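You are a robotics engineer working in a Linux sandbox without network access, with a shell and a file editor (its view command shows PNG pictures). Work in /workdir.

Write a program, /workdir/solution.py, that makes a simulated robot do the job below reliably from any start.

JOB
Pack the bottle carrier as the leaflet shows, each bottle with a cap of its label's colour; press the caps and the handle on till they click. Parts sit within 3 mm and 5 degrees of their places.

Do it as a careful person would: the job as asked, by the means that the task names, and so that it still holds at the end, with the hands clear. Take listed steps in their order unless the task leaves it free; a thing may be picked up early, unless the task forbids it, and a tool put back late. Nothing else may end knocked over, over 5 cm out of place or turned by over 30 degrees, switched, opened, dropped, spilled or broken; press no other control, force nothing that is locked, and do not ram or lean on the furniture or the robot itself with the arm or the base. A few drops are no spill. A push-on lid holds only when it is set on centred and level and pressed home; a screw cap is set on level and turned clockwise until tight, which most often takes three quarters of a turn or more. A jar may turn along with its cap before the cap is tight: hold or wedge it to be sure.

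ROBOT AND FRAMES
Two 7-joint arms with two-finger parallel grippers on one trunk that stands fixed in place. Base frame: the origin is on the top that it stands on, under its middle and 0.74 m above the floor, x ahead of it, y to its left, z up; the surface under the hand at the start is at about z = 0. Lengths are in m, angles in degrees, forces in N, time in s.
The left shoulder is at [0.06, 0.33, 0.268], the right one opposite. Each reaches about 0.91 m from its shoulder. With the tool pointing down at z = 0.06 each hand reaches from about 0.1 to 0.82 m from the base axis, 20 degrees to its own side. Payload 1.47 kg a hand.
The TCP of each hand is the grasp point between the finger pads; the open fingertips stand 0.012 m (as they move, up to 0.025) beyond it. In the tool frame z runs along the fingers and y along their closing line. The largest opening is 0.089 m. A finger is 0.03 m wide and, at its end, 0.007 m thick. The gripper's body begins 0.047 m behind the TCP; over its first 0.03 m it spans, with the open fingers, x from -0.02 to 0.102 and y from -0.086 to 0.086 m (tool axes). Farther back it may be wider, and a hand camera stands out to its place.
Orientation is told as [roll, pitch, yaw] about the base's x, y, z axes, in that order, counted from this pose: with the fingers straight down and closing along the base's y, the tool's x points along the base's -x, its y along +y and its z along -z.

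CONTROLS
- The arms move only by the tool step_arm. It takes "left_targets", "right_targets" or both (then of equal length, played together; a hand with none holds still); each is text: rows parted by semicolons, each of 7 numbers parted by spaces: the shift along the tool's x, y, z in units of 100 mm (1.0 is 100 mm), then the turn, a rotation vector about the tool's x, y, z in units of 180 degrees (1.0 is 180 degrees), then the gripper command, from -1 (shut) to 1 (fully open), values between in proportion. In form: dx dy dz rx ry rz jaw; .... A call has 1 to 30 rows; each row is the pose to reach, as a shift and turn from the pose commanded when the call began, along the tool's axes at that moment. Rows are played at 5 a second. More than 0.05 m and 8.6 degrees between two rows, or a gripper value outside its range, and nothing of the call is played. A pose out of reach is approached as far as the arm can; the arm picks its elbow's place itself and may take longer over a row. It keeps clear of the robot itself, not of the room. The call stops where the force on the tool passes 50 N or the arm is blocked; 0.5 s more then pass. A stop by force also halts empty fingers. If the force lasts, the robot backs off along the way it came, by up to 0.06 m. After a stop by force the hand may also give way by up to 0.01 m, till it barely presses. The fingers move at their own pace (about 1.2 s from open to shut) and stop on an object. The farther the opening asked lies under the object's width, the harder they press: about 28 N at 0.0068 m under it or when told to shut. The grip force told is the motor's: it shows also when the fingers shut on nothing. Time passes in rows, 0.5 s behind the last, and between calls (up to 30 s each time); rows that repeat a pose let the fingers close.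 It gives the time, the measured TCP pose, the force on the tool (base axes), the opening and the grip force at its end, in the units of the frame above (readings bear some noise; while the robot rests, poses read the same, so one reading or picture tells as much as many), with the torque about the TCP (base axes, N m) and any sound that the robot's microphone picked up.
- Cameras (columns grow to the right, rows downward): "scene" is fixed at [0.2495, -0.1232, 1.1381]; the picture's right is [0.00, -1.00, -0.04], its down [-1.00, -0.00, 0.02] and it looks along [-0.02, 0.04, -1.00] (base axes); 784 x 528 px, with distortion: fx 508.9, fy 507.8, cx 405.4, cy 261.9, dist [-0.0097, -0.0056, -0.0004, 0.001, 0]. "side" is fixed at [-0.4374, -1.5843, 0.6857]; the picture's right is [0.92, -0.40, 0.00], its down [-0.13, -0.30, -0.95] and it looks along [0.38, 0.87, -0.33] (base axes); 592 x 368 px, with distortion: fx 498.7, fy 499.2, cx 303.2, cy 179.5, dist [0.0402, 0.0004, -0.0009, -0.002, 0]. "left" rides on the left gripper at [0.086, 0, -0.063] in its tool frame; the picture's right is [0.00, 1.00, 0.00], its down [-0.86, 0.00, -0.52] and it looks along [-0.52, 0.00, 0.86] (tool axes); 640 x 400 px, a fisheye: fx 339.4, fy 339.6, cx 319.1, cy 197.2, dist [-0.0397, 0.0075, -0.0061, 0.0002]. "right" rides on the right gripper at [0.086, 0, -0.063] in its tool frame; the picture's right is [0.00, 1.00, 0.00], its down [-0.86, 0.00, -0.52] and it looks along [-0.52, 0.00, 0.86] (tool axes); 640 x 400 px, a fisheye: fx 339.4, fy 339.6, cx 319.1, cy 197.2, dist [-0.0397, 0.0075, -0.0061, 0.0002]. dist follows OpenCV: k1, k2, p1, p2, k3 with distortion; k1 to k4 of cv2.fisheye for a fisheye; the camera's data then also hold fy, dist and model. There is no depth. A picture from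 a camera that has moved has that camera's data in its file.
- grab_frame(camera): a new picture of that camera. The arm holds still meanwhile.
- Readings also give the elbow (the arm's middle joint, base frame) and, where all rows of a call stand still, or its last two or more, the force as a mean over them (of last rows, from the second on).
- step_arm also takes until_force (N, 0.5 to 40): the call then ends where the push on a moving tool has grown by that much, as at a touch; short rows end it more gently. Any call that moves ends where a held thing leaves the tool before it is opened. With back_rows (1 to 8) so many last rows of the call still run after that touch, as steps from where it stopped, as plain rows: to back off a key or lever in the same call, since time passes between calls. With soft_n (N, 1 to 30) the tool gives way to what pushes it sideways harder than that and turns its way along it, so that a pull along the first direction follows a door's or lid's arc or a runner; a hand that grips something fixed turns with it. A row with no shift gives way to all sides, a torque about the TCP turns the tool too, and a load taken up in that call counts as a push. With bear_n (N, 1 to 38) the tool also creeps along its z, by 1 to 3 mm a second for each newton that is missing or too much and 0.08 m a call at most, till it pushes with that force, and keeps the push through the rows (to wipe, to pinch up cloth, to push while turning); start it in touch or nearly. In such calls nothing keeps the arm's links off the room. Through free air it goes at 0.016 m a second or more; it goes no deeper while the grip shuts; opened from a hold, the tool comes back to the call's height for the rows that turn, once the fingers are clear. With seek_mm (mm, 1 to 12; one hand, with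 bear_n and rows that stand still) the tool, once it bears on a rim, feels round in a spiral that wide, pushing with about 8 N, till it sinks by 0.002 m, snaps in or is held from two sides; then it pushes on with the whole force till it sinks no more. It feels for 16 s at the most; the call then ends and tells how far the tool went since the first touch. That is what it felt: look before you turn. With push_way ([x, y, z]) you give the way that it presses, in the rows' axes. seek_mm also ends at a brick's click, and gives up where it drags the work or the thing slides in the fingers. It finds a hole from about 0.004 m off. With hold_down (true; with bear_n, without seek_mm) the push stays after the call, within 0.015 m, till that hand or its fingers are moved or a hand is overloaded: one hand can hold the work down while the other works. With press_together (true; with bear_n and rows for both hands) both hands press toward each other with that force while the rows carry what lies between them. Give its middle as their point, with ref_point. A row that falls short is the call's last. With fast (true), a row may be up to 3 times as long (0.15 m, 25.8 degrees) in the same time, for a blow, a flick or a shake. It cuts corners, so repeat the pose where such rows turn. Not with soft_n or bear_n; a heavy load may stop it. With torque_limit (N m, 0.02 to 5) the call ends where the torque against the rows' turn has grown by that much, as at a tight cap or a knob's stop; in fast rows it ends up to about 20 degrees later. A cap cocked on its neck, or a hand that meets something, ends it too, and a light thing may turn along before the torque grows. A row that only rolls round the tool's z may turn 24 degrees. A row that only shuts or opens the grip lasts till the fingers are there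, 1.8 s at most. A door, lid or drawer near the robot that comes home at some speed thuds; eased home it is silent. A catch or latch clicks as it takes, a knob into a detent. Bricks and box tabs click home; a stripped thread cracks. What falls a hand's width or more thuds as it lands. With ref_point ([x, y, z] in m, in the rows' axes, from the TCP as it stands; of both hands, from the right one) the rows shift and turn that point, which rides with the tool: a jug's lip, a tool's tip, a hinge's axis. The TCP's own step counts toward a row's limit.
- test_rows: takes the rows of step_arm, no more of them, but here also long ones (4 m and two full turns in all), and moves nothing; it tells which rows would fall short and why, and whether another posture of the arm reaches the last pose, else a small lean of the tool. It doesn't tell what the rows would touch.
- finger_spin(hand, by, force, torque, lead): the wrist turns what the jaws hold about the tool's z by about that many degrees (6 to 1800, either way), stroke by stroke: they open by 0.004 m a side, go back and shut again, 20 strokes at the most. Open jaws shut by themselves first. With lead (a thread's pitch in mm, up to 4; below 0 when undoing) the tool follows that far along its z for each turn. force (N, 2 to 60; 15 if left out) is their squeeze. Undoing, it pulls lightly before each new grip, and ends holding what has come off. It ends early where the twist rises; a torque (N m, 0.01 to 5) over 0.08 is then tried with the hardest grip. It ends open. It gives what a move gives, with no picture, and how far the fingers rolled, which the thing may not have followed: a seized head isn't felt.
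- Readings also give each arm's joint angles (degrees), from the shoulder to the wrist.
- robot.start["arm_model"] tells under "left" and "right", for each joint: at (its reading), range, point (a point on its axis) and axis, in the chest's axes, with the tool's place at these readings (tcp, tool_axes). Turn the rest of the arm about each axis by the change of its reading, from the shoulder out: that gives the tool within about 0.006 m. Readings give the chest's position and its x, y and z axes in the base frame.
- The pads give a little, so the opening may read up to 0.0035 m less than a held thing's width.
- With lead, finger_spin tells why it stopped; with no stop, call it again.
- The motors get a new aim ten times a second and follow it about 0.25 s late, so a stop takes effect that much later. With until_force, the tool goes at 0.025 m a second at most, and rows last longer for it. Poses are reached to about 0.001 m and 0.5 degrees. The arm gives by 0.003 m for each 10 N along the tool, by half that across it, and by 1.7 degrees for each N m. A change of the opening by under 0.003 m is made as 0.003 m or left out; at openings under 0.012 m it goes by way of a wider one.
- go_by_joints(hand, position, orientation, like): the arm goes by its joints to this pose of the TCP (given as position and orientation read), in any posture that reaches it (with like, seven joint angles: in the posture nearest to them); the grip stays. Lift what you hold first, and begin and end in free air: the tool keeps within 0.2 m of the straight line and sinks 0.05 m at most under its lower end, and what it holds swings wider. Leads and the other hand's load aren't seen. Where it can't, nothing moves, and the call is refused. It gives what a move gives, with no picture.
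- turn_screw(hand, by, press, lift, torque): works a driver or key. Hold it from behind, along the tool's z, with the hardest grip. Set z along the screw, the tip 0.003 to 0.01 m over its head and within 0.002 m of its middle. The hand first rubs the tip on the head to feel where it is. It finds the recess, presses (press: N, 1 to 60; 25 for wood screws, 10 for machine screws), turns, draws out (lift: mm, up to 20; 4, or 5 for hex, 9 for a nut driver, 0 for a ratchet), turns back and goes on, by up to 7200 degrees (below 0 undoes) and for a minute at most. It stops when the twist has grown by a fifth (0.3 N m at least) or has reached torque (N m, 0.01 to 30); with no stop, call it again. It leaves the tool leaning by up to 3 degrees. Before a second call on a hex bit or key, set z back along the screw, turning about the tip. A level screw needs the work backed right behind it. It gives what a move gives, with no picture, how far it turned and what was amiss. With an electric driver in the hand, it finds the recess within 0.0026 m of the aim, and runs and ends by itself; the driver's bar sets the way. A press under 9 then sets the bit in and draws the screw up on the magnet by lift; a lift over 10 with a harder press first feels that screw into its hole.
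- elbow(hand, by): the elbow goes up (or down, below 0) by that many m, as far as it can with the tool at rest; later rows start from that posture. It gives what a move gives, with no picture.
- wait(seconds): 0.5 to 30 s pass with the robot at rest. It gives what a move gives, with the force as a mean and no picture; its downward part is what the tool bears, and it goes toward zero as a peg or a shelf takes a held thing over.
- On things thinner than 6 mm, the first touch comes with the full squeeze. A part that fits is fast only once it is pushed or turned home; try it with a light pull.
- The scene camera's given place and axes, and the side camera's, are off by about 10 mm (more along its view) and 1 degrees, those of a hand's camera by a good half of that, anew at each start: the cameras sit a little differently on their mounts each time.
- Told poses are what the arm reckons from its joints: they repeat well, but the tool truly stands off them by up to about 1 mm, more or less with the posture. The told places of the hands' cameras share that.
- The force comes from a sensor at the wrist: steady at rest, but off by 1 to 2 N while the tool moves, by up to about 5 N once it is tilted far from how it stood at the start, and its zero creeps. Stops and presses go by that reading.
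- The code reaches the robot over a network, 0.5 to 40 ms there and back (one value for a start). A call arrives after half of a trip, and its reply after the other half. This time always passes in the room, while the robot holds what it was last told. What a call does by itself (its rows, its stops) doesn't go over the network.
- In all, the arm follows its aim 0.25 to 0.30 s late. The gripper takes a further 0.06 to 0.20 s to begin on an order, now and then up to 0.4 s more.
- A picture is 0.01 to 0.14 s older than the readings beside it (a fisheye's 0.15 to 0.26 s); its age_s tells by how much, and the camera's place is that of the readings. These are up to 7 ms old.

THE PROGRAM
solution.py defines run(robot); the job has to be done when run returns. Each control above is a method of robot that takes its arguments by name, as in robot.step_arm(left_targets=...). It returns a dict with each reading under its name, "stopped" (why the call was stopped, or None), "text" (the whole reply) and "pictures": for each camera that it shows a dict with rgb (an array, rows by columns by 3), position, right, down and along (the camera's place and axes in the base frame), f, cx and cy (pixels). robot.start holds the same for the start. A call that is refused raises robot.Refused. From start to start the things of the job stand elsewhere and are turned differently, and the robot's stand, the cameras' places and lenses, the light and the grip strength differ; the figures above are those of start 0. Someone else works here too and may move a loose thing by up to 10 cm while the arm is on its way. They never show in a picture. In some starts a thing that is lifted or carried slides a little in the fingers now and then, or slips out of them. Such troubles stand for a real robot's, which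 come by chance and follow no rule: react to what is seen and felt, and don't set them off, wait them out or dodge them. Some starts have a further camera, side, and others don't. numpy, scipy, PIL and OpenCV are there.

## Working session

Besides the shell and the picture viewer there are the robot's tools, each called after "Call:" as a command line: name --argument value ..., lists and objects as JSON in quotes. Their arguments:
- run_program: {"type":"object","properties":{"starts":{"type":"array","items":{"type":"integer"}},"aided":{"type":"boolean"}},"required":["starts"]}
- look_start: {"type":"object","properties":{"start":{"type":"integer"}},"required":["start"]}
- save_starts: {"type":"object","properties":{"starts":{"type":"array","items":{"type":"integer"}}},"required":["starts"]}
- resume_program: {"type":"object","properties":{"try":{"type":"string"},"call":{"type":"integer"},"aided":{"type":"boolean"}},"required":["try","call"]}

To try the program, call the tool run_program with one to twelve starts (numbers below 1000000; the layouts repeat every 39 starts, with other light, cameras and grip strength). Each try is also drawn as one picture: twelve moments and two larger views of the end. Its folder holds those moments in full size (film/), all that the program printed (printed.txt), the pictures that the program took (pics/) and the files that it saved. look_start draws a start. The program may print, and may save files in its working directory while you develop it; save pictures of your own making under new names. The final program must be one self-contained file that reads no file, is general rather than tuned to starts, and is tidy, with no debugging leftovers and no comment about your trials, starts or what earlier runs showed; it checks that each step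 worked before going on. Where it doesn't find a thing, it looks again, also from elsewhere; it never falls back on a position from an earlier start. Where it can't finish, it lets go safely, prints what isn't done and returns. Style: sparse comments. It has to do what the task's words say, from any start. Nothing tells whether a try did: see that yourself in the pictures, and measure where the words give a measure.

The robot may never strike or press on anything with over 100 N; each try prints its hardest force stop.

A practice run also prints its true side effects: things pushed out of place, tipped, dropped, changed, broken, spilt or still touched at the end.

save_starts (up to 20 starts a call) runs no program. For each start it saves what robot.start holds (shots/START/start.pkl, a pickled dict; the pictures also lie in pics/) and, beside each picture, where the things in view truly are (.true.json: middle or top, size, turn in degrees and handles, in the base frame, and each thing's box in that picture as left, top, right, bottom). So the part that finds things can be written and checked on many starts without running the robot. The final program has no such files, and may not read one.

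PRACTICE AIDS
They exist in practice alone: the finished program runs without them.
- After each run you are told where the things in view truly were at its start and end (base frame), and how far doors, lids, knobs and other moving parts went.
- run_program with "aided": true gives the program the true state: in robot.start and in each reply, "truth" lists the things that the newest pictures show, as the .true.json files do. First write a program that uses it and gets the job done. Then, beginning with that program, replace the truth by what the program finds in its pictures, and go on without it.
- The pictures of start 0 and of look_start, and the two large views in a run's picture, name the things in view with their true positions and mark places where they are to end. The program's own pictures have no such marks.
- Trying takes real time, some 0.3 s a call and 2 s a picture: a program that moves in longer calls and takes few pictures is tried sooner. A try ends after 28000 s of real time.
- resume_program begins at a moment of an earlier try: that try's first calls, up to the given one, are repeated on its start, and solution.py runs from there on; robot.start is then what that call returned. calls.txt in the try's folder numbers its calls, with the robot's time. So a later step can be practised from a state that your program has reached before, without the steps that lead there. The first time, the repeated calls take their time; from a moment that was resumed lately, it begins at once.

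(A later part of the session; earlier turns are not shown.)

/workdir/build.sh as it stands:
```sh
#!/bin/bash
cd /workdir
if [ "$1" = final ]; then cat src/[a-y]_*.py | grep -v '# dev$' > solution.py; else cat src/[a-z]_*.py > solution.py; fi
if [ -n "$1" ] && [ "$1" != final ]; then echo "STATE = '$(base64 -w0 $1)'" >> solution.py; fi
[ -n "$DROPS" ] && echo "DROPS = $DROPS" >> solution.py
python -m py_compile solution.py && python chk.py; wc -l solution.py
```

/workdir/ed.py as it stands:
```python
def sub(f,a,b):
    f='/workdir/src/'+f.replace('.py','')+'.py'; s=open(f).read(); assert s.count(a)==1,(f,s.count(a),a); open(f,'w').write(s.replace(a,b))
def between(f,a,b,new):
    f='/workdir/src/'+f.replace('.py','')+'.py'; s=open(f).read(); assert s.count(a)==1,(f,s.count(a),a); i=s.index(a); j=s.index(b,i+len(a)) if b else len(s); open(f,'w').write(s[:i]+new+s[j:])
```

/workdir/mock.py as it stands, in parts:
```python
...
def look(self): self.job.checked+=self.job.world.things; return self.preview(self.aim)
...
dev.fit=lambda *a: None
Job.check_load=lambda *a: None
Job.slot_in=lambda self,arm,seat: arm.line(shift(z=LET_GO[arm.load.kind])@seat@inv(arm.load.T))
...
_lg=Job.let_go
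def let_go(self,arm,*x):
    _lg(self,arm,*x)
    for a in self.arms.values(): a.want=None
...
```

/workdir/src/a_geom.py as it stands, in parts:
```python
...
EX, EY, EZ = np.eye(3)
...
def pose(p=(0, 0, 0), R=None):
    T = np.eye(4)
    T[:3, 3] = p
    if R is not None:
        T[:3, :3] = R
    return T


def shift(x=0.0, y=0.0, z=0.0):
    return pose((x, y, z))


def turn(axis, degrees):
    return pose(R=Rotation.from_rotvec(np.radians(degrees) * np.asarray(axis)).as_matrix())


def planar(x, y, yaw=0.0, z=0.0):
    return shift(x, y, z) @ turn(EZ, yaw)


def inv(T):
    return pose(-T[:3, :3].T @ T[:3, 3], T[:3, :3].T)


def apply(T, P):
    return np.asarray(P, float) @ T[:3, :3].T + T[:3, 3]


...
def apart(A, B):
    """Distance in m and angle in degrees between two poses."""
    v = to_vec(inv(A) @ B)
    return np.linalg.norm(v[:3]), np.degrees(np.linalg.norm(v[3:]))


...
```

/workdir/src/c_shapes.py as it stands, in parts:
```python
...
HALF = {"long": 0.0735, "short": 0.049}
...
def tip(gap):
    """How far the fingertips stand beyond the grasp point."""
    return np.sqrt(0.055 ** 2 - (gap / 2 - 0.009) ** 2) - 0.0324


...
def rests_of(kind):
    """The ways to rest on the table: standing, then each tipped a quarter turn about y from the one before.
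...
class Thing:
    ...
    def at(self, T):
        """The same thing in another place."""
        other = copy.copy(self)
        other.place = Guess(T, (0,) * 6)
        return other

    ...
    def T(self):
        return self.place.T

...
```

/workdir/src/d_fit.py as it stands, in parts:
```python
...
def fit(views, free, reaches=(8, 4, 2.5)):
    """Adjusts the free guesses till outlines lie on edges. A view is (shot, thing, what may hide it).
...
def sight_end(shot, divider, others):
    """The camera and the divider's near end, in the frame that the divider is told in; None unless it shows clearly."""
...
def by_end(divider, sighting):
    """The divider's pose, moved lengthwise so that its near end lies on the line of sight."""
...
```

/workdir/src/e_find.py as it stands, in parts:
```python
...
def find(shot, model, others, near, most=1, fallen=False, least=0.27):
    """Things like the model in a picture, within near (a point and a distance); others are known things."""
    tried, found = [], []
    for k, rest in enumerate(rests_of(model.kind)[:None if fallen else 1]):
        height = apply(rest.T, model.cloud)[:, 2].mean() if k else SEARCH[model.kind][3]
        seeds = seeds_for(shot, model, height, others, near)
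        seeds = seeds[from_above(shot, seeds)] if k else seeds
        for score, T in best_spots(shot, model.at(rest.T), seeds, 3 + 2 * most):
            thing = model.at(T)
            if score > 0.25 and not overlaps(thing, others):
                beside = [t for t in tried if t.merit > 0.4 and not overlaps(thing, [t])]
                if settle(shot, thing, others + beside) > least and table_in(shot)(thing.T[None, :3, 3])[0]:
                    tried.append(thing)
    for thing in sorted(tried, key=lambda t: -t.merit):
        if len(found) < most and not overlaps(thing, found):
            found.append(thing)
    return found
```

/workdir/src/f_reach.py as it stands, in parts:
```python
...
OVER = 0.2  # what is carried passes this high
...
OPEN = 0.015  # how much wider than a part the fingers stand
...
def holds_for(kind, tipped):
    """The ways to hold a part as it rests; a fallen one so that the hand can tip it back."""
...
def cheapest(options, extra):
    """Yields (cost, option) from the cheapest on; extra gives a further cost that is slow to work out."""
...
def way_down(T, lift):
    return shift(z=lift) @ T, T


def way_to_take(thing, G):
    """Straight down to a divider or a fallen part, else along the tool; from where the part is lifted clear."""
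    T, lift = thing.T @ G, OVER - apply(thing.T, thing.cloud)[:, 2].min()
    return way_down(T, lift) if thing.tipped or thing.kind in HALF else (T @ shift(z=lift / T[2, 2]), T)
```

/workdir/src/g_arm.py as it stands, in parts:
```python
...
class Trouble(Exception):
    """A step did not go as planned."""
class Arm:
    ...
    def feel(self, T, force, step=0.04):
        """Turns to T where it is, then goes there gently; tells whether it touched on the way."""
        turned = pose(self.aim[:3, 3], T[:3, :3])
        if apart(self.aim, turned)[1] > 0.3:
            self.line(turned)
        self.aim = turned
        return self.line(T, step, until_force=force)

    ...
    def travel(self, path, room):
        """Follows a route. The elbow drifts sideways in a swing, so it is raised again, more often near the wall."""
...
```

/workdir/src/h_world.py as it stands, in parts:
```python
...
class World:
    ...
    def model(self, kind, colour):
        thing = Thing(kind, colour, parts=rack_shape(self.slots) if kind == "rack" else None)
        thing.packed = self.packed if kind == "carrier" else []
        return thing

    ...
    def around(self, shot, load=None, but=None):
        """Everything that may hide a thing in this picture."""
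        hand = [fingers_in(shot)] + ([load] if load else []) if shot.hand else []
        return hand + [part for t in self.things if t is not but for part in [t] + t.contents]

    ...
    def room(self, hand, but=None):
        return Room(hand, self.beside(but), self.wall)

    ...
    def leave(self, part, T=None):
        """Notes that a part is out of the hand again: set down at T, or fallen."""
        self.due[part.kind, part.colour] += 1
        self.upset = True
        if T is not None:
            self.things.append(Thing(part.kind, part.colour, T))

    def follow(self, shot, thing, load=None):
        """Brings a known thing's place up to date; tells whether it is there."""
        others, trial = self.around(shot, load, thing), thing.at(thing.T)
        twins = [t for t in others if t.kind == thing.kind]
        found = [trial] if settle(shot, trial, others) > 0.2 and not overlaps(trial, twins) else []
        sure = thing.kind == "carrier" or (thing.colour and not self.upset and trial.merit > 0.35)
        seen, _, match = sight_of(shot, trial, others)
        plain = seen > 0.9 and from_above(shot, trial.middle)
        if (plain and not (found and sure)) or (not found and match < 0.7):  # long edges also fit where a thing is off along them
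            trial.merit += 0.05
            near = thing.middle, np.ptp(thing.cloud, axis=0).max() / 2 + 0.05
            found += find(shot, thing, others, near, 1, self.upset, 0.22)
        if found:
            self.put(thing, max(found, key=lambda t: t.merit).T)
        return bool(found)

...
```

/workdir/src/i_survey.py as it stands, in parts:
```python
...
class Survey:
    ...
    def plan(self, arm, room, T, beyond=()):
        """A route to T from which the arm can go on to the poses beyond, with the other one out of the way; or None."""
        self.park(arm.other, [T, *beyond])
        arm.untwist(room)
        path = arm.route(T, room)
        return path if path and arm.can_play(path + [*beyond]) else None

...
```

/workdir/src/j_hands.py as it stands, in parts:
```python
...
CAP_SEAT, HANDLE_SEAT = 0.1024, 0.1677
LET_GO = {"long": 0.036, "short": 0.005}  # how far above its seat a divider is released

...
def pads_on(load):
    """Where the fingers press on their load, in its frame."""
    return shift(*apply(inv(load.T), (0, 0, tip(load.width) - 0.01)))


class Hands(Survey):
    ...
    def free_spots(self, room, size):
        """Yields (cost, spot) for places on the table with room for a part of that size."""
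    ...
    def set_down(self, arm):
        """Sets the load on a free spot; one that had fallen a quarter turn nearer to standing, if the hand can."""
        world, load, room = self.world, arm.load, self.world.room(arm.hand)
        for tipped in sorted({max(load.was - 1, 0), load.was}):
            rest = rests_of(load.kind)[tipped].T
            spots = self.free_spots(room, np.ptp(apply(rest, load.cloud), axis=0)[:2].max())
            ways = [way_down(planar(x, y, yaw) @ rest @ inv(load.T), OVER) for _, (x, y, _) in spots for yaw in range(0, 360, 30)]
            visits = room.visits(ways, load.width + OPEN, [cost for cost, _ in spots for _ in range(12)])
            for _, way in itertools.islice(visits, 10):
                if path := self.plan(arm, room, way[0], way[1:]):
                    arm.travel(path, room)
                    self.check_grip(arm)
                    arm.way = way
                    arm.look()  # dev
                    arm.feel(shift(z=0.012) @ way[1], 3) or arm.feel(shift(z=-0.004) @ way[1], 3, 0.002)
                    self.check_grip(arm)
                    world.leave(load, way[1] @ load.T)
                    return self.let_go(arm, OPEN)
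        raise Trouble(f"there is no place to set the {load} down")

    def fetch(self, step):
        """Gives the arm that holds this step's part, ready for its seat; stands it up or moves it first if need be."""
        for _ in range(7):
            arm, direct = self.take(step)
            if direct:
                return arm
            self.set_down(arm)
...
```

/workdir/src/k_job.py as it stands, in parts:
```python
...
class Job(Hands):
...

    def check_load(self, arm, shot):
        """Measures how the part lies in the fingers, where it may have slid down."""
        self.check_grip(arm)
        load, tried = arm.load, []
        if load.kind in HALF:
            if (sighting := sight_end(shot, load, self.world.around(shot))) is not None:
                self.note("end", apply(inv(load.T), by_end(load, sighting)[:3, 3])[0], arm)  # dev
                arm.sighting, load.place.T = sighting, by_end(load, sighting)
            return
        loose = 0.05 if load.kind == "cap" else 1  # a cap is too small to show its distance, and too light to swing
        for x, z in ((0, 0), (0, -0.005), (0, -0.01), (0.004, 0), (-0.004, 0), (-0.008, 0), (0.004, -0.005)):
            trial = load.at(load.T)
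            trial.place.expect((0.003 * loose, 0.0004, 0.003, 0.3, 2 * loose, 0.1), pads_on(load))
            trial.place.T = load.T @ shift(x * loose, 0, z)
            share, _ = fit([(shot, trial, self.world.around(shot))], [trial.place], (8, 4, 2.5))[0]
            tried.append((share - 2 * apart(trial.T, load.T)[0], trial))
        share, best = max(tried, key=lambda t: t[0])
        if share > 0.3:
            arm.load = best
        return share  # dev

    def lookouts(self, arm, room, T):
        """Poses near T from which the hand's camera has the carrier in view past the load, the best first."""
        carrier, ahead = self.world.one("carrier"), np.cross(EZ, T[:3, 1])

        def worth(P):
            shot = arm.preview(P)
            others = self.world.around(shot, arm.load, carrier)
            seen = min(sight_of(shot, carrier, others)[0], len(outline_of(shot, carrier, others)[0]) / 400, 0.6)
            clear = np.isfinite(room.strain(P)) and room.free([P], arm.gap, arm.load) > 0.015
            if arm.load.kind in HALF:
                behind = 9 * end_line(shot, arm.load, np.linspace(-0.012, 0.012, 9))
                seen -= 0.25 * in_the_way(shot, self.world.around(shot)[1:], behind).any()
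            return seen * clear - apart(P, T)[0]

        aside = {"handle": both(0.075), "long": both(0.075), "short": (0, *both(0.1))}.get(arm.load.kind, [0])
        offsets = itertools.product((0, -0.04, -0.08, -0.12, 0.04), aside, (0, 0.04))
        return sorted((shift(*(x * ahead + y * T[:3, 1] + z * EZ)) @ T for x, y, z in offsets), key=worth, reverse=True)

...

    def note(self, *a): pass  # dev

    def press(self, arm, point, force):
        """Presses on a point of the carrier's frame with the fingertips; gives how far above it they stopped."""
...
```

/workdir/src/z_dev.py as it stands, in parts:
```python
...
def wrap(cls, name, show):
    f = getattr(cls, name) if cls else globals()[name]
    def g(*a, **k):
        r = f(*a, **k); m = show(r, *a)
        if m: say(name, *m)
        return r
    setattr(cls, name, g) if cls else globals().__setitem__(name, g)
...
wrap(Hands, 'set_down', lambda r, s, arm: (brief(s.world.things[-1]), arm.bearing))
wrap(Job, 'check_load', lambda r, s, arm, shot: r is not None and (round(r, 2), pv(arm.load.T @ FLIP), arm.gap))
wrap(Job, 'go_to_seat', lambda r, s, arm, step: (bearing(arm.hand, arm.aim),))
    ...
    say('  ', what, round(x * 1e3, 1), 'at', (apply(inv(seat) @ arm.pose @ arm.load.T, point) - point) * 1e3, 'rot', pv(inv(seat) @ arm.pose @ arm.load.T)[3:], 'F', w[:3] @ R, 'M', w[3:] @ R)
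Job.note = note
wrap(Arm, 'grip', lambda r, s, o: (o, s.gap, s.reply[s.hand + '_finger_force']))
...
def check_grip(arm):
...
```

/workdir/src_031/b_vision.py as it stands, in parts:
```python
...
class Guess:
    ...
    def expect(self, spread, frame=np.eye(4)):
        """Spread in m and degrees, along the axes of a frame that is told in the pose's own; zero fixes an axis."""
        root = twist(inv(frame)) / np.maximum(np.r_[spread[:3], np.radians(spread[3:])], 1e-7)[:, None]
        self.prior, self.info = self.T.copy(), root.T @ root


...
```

View /workdir/v/a.png

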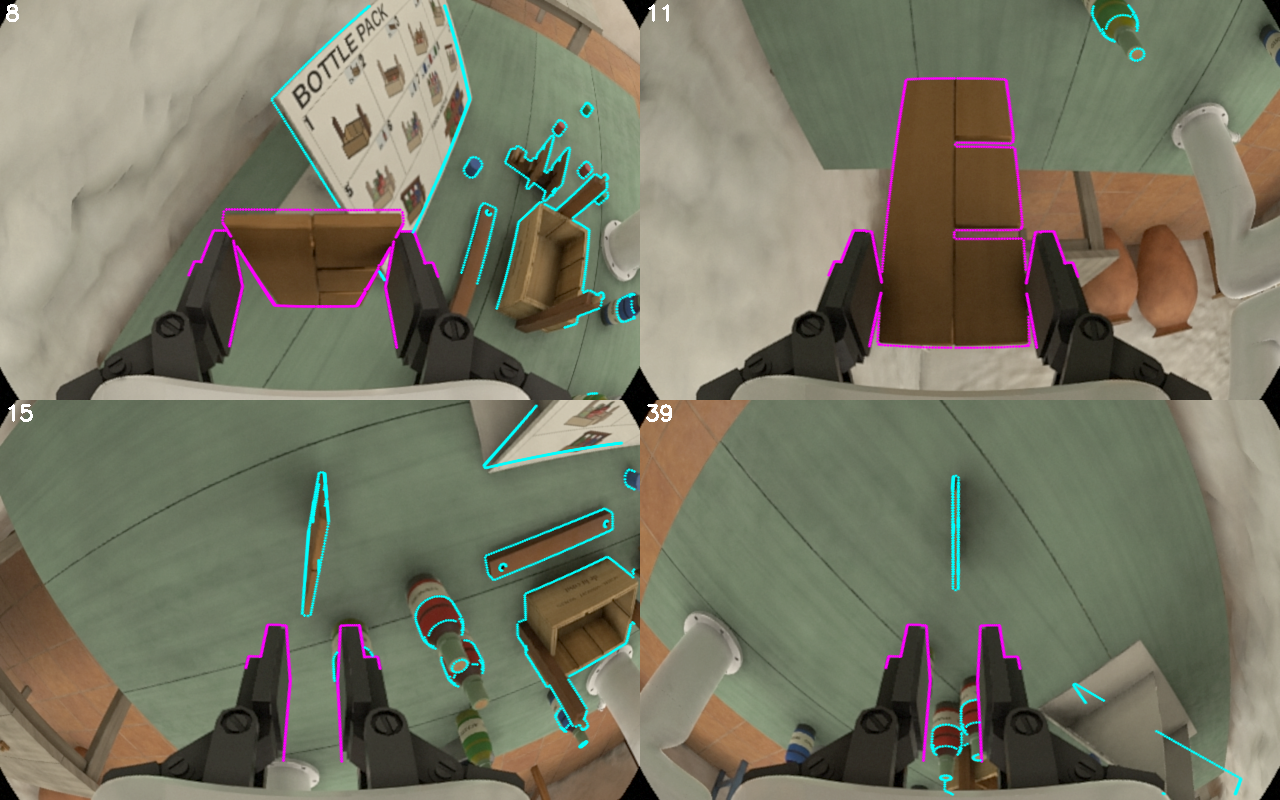

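```bash
cd /workdir; cat > e.py <<'E'
from ed import *
s=open('/workdir/src/k_job.py').read()
i=s.index('    def check_load('); k=s.index('    def lookouts(')
open('/workdir/src/k_job.py','w').write(s[:i]+s[k:])
sub('j_hands','''    def let_go(''','''    def check_load(self, arm, shot):
        """Measures how the part lies in the fingers, where it may have slid down or swung."""
        self.check_grip(arm)
        load, tried = arm.load, []
        if load.kind in HALF and load.was < 2:
            if not load.was and (sighting := sight_end(shot, load, self.world.around(shot))) is not None:
                self.note("end", apply(inv(load.T), by_end(load, sighting)[:3, 3])[0], arm)  # dev
                arm.sighting, load.place.T = sighting, by_end(load, sighting)
            return
        loose = 0.05 if load.kind == "cap" else 1  # a cap is too small to show its distance, and too light to swing
        pads = pads_on(load)
        for x, z, swing in SLIDES:
            trial = load.at(load.T)
            trial.place.expect((0.003 * loose, 0.0004, 0.003, 0.3, 2 * loose, 0.1), pads)
            trial.place.T = load.T @ pads @ shift(x * loose, 0, z) @ turn(EY, swing * loose) @ inv(pads)
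            share, _ = fit([(shot, trial, self.world.around(shot))], [trial.place], (8, 4, 2.5))[0]
            tried.append((share - 2 * apart(trial.T, load.T)[0], trial))
        share, best = max(tried, key=lambda t: t[0])
        if share > 0.3:
            arm.load = best
        return share  # dev

    def let_go(''')
sub('j_hands','''LET_GO = {''','''SLIDES = ((0, 0, 0), (0, -0.005, 0), (0, -0.01, 0), (0.004, 0, 0), (-0.004, 0, 0), (-0.008, 0, 0), (0.004, -0.005, 0),
          (0, 0, 4), (0, 0, -4), (0, 0, 9), (0, 0, -9))  # ahead, up and swing of a part in the fingers
LET_GO = {''')
sub('j_hands','''    """Where the fingers press on their load, in its frame."""
    return shift(*apply(inv(load.T), (0, 0, tip(load.width) - 0.01)))
''','''    """Where the fingers press on their load, in its frame: y along their closing line, z up as it was picked."""
    R = rests_of(load.kind)[load.was].T[:3, :3].T
    return pose(apply(inv(load.T), (0, 0, tip(load.width) - 0.01)), R)
''')
between('j_hands','''        world, load, room = self.world, arm.load, self.world.room(arm.hand)
        for tipped''','''        raise Trouble(f"there is no place''','''        world, load, room = self.world, arm.load, self.world.room(arm.hand)

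        def onward(way):
            part = load.at(way[1] @ load.T)
            holds = list(holds_for(part.kind, part.tipped))[:20]
            ways = [way_to_take(part, hold.approach) for hold in holds]
            return next(room.visits(ways, holds[0].width + OPEN, [hold.cost for hold in holds]), (9,))[0]

        for tipped in sorted({max(load.was - 1, 0), load.was}):
            rest = rests_of(load.kind)[tipped].T
            spots = self.free_spots(room, np.ptp(load.cloud, axis=0).max())
            ways = [way_down(planar(x, y, yaw) @ rest @ inv(load.T), OVER) for _, (x, y, _) in spots for yaw in range(0, 360, 30)]
            visits = room.visits(ways, load.width + OPEN, [cost for cost, _ in spots for _ in range(12)])
            for _, way in itertools.islice(cheapest(itertools.islice(visits, 60), onward), 10):
                if path := self.plan(arm, room, way[0], way[1:]):
                    arm.travel(path, room)
                    self.check_load(arm, arm.look())
                    spot, arm.way = way[1] @ load.T, way
                    low = spot @ inv(arm.load.T)
                    arm.feel(shift(z=0.012) @ low, 3) or arm.feel(shift(z=-0.004) @ low, 3, 0.002)
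                    self.check_grip(arm)
                    world.leave(load, spot)
                    return self.let_go(arm, OPEN)
''')
sub('k_job','''    def note(self, *a): pass  # dev

''','')
sub('z_dev','Job.note = note','Hands.note = note')
sub('z_dev',"wrap(Job, 'check_load'","wrap(Hands, 'check_load'")
sub('e_find','''    for k, rest in enumerate(rests_of(model.kind)[:None if fallen else 1]):
''','''    for k, rest in enumerate(rests_of(model.kind)[:None if fallen else 1]):
        if model.kind in HALF and k == 1:  # no divider lands on its end
            continue
''')
sub('h_world','''        sure = thing.kind == "carrier" or (thing.colour and not self.upset and trial.merit > 0.35)
''','''        sure = (thing.kind == "carrier" or (thing.kind in HALF and thing.tipped < 2)
                or (thing.colour and not self.upset and trial.merit > 0.35))
''')
E
python e.py; sed -i 's/^Job.check_load=/Hands.check_load=/' mock.py; DROPS='{0:[(0.48,0.22,0.12,0)],1:[(0.48,0.22,0.2,20)],2:[(0.48,0.22,0.2,20)],"until":3}' ./build.sh runs/032_start22/state86.pkl | tail -1
```

```text
2213 solution.py
```

Call:
resume_program --try "032_start22" --call 86

```text
start 22: the program ran to its end; ended at 778 s after 487 calls; force stops 0; side effects: none; picture: runs/043_start22/film.png
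truly, at the start (base frame, m): wooden bottle carrier middle [0.268, -0.185, 0.089], turned -88.0 degrees; long divider middle [0.357, -0.386, 0.038], turned -98.0 degrees; short divider middle [0.278, -0.376, 0.038], turned -98.0 degrees; short divider middle [0.317, -0.381, 0.038], turned -98.0 degrees; oil bottle middle [0.344, 0.121, 0.063], turned -167.0 degrees; oil bottle middle [0.109, -0.008, 0.063], turned 116.0 degrees; vinegar bottle middle [0.306, 0.008, 0.063], turned 176.0 degrees; vinegar bottle middle [0.372, 0.028, 0.063], turned -12.0 degrees; must bottle middle [0.077, -0.186, 0.063], turned -160.0 degrees; must bottle middle [0.039, 0.095, 0.063], turned -63.0 degrees; green bottle cap middle [0.176, -0.683, 0.014], turned 51.0 degrees; green bottle cap middle [0.14, -0.42, 0.014], turned 54.0 degrees; red bottle cap middle [0.189, -0.461, 0.014], turned -163.0 degrees; red bottle cap middle [0.266, -0.539, 0.014], turned 40.0 degrees; blue bottle cap middle [0.201, -0.36, 0.014], turned 152.0 degrees; blue bottle cap middle [0.435, -0.309, 0.014], turned -171.0 degrees
truly, at the end (base frame, m): wooden bottle carrier middle [0.284, -0.178, 0.089], turned -90.0 degrees; long divider middle [0.284, -0.178, 0.038], turned -90.0 degrees; short divider middle [0.284, -0.153, 0.038], turned 0.0 degrees; short divider middle [0.284, -0.202, 0.038], turned 180.0 degrees; oil bottle middle [0.344, 0.121, 0.063], turned -167.0 degrees; oil bottle middle [0.109, -0.008, 0.063], turned 116.0 degrees; vinegar bottle middle [0.306, 0.008, 0.063], turned 176.0 degrees; vinegar bottle middle [0.372, 0.028, 0.063], turned -12.0 degrees; must bottle middle [0.077, -0.186, 0.063], turned -160.0 degrees; must bottle middle [0.039, 0.095, 0.063], turned -63.0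 degrees; green bottle cap middle [0.176, -0.683, 0.014], turned 51.0 degrees; green bottle cap middle [0.14, -0.42, 0.014], turned 54.0 degrees; red bottle cap middle [0.189, -0.461, 0.014], turned -163.0 degrees; red bottle cap middle [0.266, -0.539, 0.014], turned 40.0 degrees; blue bottle cap middle [0.201, -0.36, 0.014], turned 152.0 degrees; blue bottle cap middle [0.435, -0.309, 0.014], turned -171.0 degrees
long divider: the long divider left the fingers
long divider: it fell
short divider: the short divider left the fingers
short divider: it fell
short divider: the short divider did not find its second groove
short divider: the short divider did not find its second groove
short divider: the short divider left the fingers
short divider: it fell
Stopped: dev until
Not done: green bottle, green bottle, red bottle, red bottle, blue bottle, blue bottle, green cap, green cap, red cap, red cap, bl
```

```bash
cd /workdir && ls && wc -l src/*.py && cat lg2.sh && ./lg2.sh 43 22 5,90 140
```

```text
__pycache__
ba0.py
build.sh
cam.py
chk.py
dev.py
e.py
ed.py
ex1.py
ex2.py
ex3.py
ex4.py
ex5.py
ex6.py
ex7.py
ex8.py
ex9.py
exb2.py
exbase.py
lay.pkl
leaf.pkl
leaf_left.pkl
leaf_scene.pkl
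lg.sh
lg2.sh
m13.npy
m13.pkl
mc.out
mc.py
mock.out
mock.py
mont.py
o1.txt
o2.txt
pics
rect.py
runs
sh.py
shots
slides.py
solution.py
src
src_031
start0
t1.pkl
t1.py
t10.py
t11.py
t12.py
t13.py
t14.py
t15.py
t16.py
t17.py
t18.py
t19.py
t2.py
t20.py
t21.py
t22.py
t23.py
t24.py
t25.py
t26.py
t27.py
t28.py
t29.py
t3.py
t30.py
t31.py
t32.py
t33.py
t34.py
t35.py
t36.py
t37.py
t38.py
t39.py
t4.py
t40.py
t41.py
t42.py
t43.py
t44.py
t45.py
t46.py
t47.py
t48.py
t49.py
t5.py
t50.py
t51.py
t6.py
t7.py
t8.py
t9.py
v
   231 src/a_geom.py
   125 src/b_vision.py
   175 src/c_shapes.py
   145 src/d_fit.py
   181 src/e_find.py
   186 src/f_reach.py
   208 src/g_arm.py
   153 src/h_world.py
   163 src/i_survey.py
   208 src/j_hands.py
   319 src/k_job.py
   117 src/z_dev.py
  2211 total
#!/bin/bash
grep -vE "elbow|push|check_load|measure carrier|go_to_seat|DEV DROP|left the fingers|\] pack |grip 0\.0|grip 0 0.0 |heard snap" /workdir/runs/$(printf %03d $1)_start$2*/log.txt | sed -n "${3:-1,90}p" | cut -c1-${4:-160}
[27 t137 p5] !! long divider: it fell
[47 t164 p6] see left +lon(470,209)
[67 t189 p7] go_over ===== long divider right lon(470,209) direct [ 0.71 52.71  0.06  0.19 30.  ]
[71 t198 p8] measure long divider [-1.68 -0.17 -0.09 -0.01 -0.01 -0.05]
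[74 t201 p8] grip 0 0.0048 26.4
[81 t212 p9]    end 0.2
[88 t224 p10]    rim -1.0 at [-9.99 21.43 64.18] rot [ 0.09  0.26 -0.25] F [0.01 0.1  0.8 ] M [-0.03  0.01  0.  ]
[91 t227 p10]    rim 1.0 at [ 8.39 20.85 63.87] rot [ 0.01 -0.24 -0.2 ] F [-0.21 -0.19  1.4 ] M [0.   0.03 0.  ]
[95 t230 p10]    peck 6.0 at [-2.06  0.59 59.76] rot [ 0.1   2.92 -0.05] F [ 0.1 -0.1  0.5] M [0.02 0.06 0.01]
[97 t232 p10]    peck 6.5 at [ 0.35  1.13 60.44] rot [0.01 2.92 0.  ] F [0.31 0.29 0.3 ] M [0.01 0.01 0.04]
[98 t233 p10]    level 0.0 at [-0.64  0.15 55.52] rot [0.27 0.02 0.35] F [ 0.44  0.88 -0.2 ] M [-0.   -0.04 -0.1 ]
[99 t235 p10]    down 1.2 at [-1.14  1.19 35.96] rot [0.18 0.12 0.4 ] F [-0.09  0.2  -0.2 ] M [-0.06 -0.04  0.03]
[108 t254 p10]    height 2.6
[112 t260 p11] go_over ===== short divider right sho(317,-381) direct [  0.26 -16.74   0.07 -80.62   0.  ]
[116 t270 p12] measure short divider [-1.99 -0.04 -0.38 -0.01 -0.    0.07]
[119 t274 p12] grip 0 0.0048 26.4
[119 t274 p12] slot ('short', 0.0) False
[124 t286 p12]    heard thud
[127 t291 p12] !! short divider: it fell
[147 t314 p13] see left +sho(585,364)
[152 t321 p14] go_over ===== short divider left sho(585,364) direct [   0.51    1.52    0.06 -126.58    0.  ]
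[156 t330 p15] measure short divider [-0.27  0.08 -0.05 -0.02 -0.    0.02]
[159 t334 p15] grip 0 0.0048 26.1
[168 t344 p16]    end -0.4
[175 t356 p17]    rim -1.0 at [-8.59  4.8  63.96] rot [ 0.01 -0.07  0.15] F [-0.29  0.11  0.5 ] M [-0.04  0.03  0.01]
[178 t360 p17]    rim 1.0 at [10.13  4.94 63.87] rot [ 0.01 -0.17  0.25] F [ 0.1 -0.   0.7] M [-0.01  0.01 -0.01]
[184 t364 p17]    peck 6.0 at [-0.3  -0.65 63.93] rot [-0.29  3.67  0.06] F [-1.35  0.97  5.8 ] M [ 0.05 -0.02  0.02]
[188 t367 p17]    peck 6.0 at [-1.41 -0.79 63.73] rot [-0.29  3.67  0.06] F [-1.44  1.17  5.9 ] M [ 0.06 -0.04  0.02]
[192 t370 p17]    peck 6.0 at [-0.25  0.79 60.3 ] rot [-0.19  3.77  0.15] F [0.01 0.2  0.2 ] M [-0.01  0.04  0.  ]
[194 t372 p17]    peck 6.5 at [ 0.78 -1.82 63.83] rot [-0.21  4.27  0.65] F [0.36 1.18 5.4 ] M [ 0.1   0.26 -0.03]
[197 t374 p17]    peck 6.5 at [ 0.68 -1.12 63.23] rot [-0.19  4.27  0.15] F [0.36 1.28 4.9 ] M [ 0.11  0.32 -0.02]
[200 t376 p17]    peck 6.5 at [ 1.18 -2.71 62.91] rot [-0.13  3.97  1.15] F [0.17 1.39 4.9 ] M [ 0.08  0.15 -0.01]
[203 t379 p17]    peck 6.5 at [ 2.28 -1.95 62.81] rot [-0.31  3.97  0.56] F [-0.41 -0.28  3.6 ] M [-0.01  0.14 -0.03]
[206 t381 p17]    peck 6.5 at [ 4.   -1.53 62.71] rot [-0.31  3.97  0.56] F [1.16 1.24 3.9 ] M [ 0.01  0.06 -0.03]
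[209 t383 p17]    peck 6.5 at [ 4.41 -1.25 61.99] rot [-0.21  4.17  0.55] F [0.24 0.79 2.6 ] M [ 0.06  0.13 -0.03]
[212 t386 p17]    peck 6.5 at [ 6.69 -1.56 62.15] rot [-0.21  4.07  0.55] F [0.33 0.68 3.2 ] M [ 0.03  0.09 -0.01]
[215 t388 p17]    peck 6.5 at [ 7.69 -1.7  61.81] rot [-0.21  3.97  0.55] F [0.94 0.76 3.8 ] M [ 0.07  0.08 -0.02]
[216 t389 p17] !! short divider: the short divider did not find its second groove
[217 t389 p17] grip 0 0.0048 26.4
[222 t394 p18]    end -1.4
[229 t406 p19]    rim -1.0 at [-8.77  4.57 61.11] rot [-0.1  -0.14  0.24] F [-0.1  0.   0.8] M [ 0.    0.01 -0.01]
[232 t409 p19]    rim 1.0 at [10.03  5.16 64.29] rot [-0.1  -0.14  0.24] F [ 0.2 -0.1  0.6] M [-0.01  0.01 -0.01]
[237 t413 p19]    peck 6.0 at [-0.4  -0.54 63.54] rot [0.09 3.84 0.24] F [-1.46  2.03  6.1 ] M [ 0.15 -0.04  0.04]
[241 t416 p19]    peck 6.0 at [-1.39 -0.14 63.44] rot [-0.01  3.84  0.24] F [-1.18  1.12  5.3 ] M [ 0.06 -0.02  0.02]
[246 t420 p19]    peck 6.0 at [-1.39  1.02 59.88] rot [-0.1   4.04  0.14] F [-0.22 -0.9   0.1 ] M [-0.03  0.02 -0.01]
[248 t421 p19]    peck 6.5 at [ 0.43 -1.44 64.03] rot [-0.02  4.44  0.64] F [0.23 1.7  5.4 ] M [ 0.1  0.3 -0. ]
[251 t424 p19]    peck 6.5 at [ 1.13 -0.67 63.6 ] rot [-0.1   4.34  0.14] F [1.23 1.48 5.  ] M [ 0.06  0.3  -0.06]
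[254 t426 p19]    peck 6.5 at [ 0.74 -2.64 63.2 ] rot [-0.24  4.34  1.14] F [0.42 1.09 4.  ] M [ 0.05  0.26 -0.03]
[257 t428 p19]    peck 6.5 at [ 1.84 -1.03 62.76] rot [-0.22  4.24  0.54] F [0.02 1.   3.7 ] M [ 0.02  0.22 -0.04]
[260 t430 p19]    peck 6.5 at [ 3.34 -1.4  62.26] rot [-0.32  4.24  0.64] F [ 0.6  -0.11  2.7 ] M [-0.05  0.14  0.01]
[263 t433 p19]    peck 6.5 at [ 4.84 -1.32 62.32] rot [-0.22  4.14  0.64] F [1.91 0.36 2.6 ] M [ 0.02  0.11 -0.02]
[266 t435 p19]    peck 6.5 at [ 6.04 -1.04 61.68] rot [-0.12  4.04  0.64] F [0.62 0.89 2.8 ] M [ 0.04  0.04 -0.03]
[269 t437 p19]    peck 6.5 at [ 7.73 -1.47 62.08] rot [-0.12  4.04  0.64] F [0.72 0.89 3.7 ] M [ 0.05  0.07 -0.01]
[270 t438 p19] !! short divider: the short divider did not find its second groove
[271 t439 p19] grip 0 0.0048 26.6
[278 t445 p20]    end -1.3
[282 t458 p20] set_down sho(534,106) [  0.55 -26.87   0.26 -33.13   2.31]
[298 t479 p21] go_over ===== short divider right sho(276,-377) direct [  0.23 -19.77   0.07 -77.75 -20.  ]
[302 t488 p22] measure short divider [-2.37 -0.43  0.22 -0.03 -0.    0.57]
[305 t492 p22] grip 0 0.0048 26.4
[305 t492 p22] slot ('short', -0.04) False
[311 t499 p23]    end -0.2
[318 t512 p24]    rim -1.0 at [-7.77  7.36 64.05] rot [ 0.11 -0.31 -0.01] F [-0.4 -0.   0.1] M [-0.04 -0.    0.01]
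[321 t516 p24]    rim 1.0 at [10.63  7.47 63.98] rot [ 0.11 -0.31 -0.01] F [0.1 0.4 0.6] M [-0.05  0.01  0.02]
[326 t519 p24]    peck 6.0 at [-0.67  0.06 60.4 ] rot [-0.17  4.04  0.2 ] F [-0.2 -0.   0.4] M [ 0.   -0.05 -0.  ]
[328 t521 p24]    peck 6.5 at [ 0.97  0.8  60.31] rot [-0.17  4.04  0.1 ] F [ 1.3   0.41 -0.7 ] M [0.07 0.   0.  ]
[329 t522 p24]    level 0.0 at [ 1.52  0.68 54.31] rot [ 0.02 -0.46  0.02] F [-0.6  0.3  0.6] M [ 0.03 -0.08 -0.01]
[330 t526 p24]    down 1.2 at [0.58 1.11 4.65] rot [ 0.02 -0.16  0.02] F [ 0.6 -0.2  0.2] M [0.01 0.04 0.  ]
[339 t542 p24]    height 2.8
[343 t545 p25] go_over ===== short divider right sho(535,104) direct [  0.64  40.22   0.06 -99.84   0.  ]
[347 t555 p26] measure short divider [-0.26  0.03 -0.64 -0.02 -0.    0.09]
[350 t558 p26] grip 0 0.0048 26.6
[355 t567 p26]    heard thud
[358 t572 p26] !! short divider: it fell
[378 t596 p27] see left +sho^^(589,372)
[386 t609 p28] go_over ===== short divider left sho^^(588,368) INDIRECT [ 0.49  3.5   0.02 50.09 60.  ]
[392 t622 p28] grip 0 0.06 27.8
[402 t644 p29] set_down sho^(439,230) [  0.43 -13.98   0.28 -46.02 -29.7 ]
[409 t650 p30] go_over ===== short divider left sho^(439,230) INDIRECT [  0.43  -9.88   0.09  37.87 -30.  ]
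[415 t663 p30] grip 0 0.0052 26.1
[425 t686 p31] set_down sho(535,105) [  0.49 -22.63   0.25 -37.37  60.1 ]
[444 t710 p32] go_over ===== short divider right sho(536,104) direct [   0.64   40.16    0.06 -100.22   -0.  ]
[448 t719 p33] measure short divider [-2.26 -0.11 -0.17 -0.05 -0.    0.49]
[451 t723 p33] grip 0 0.0048 26.5
[457 t732 p34]    end 0.2
[464 t745 p35]    rim -1.0 at [-8.38  7.03 64.01] rot [-0.21 -0.06  0.23] F [-0.1 -0.3  0.9] M [0.03 0.07 0.01]
```

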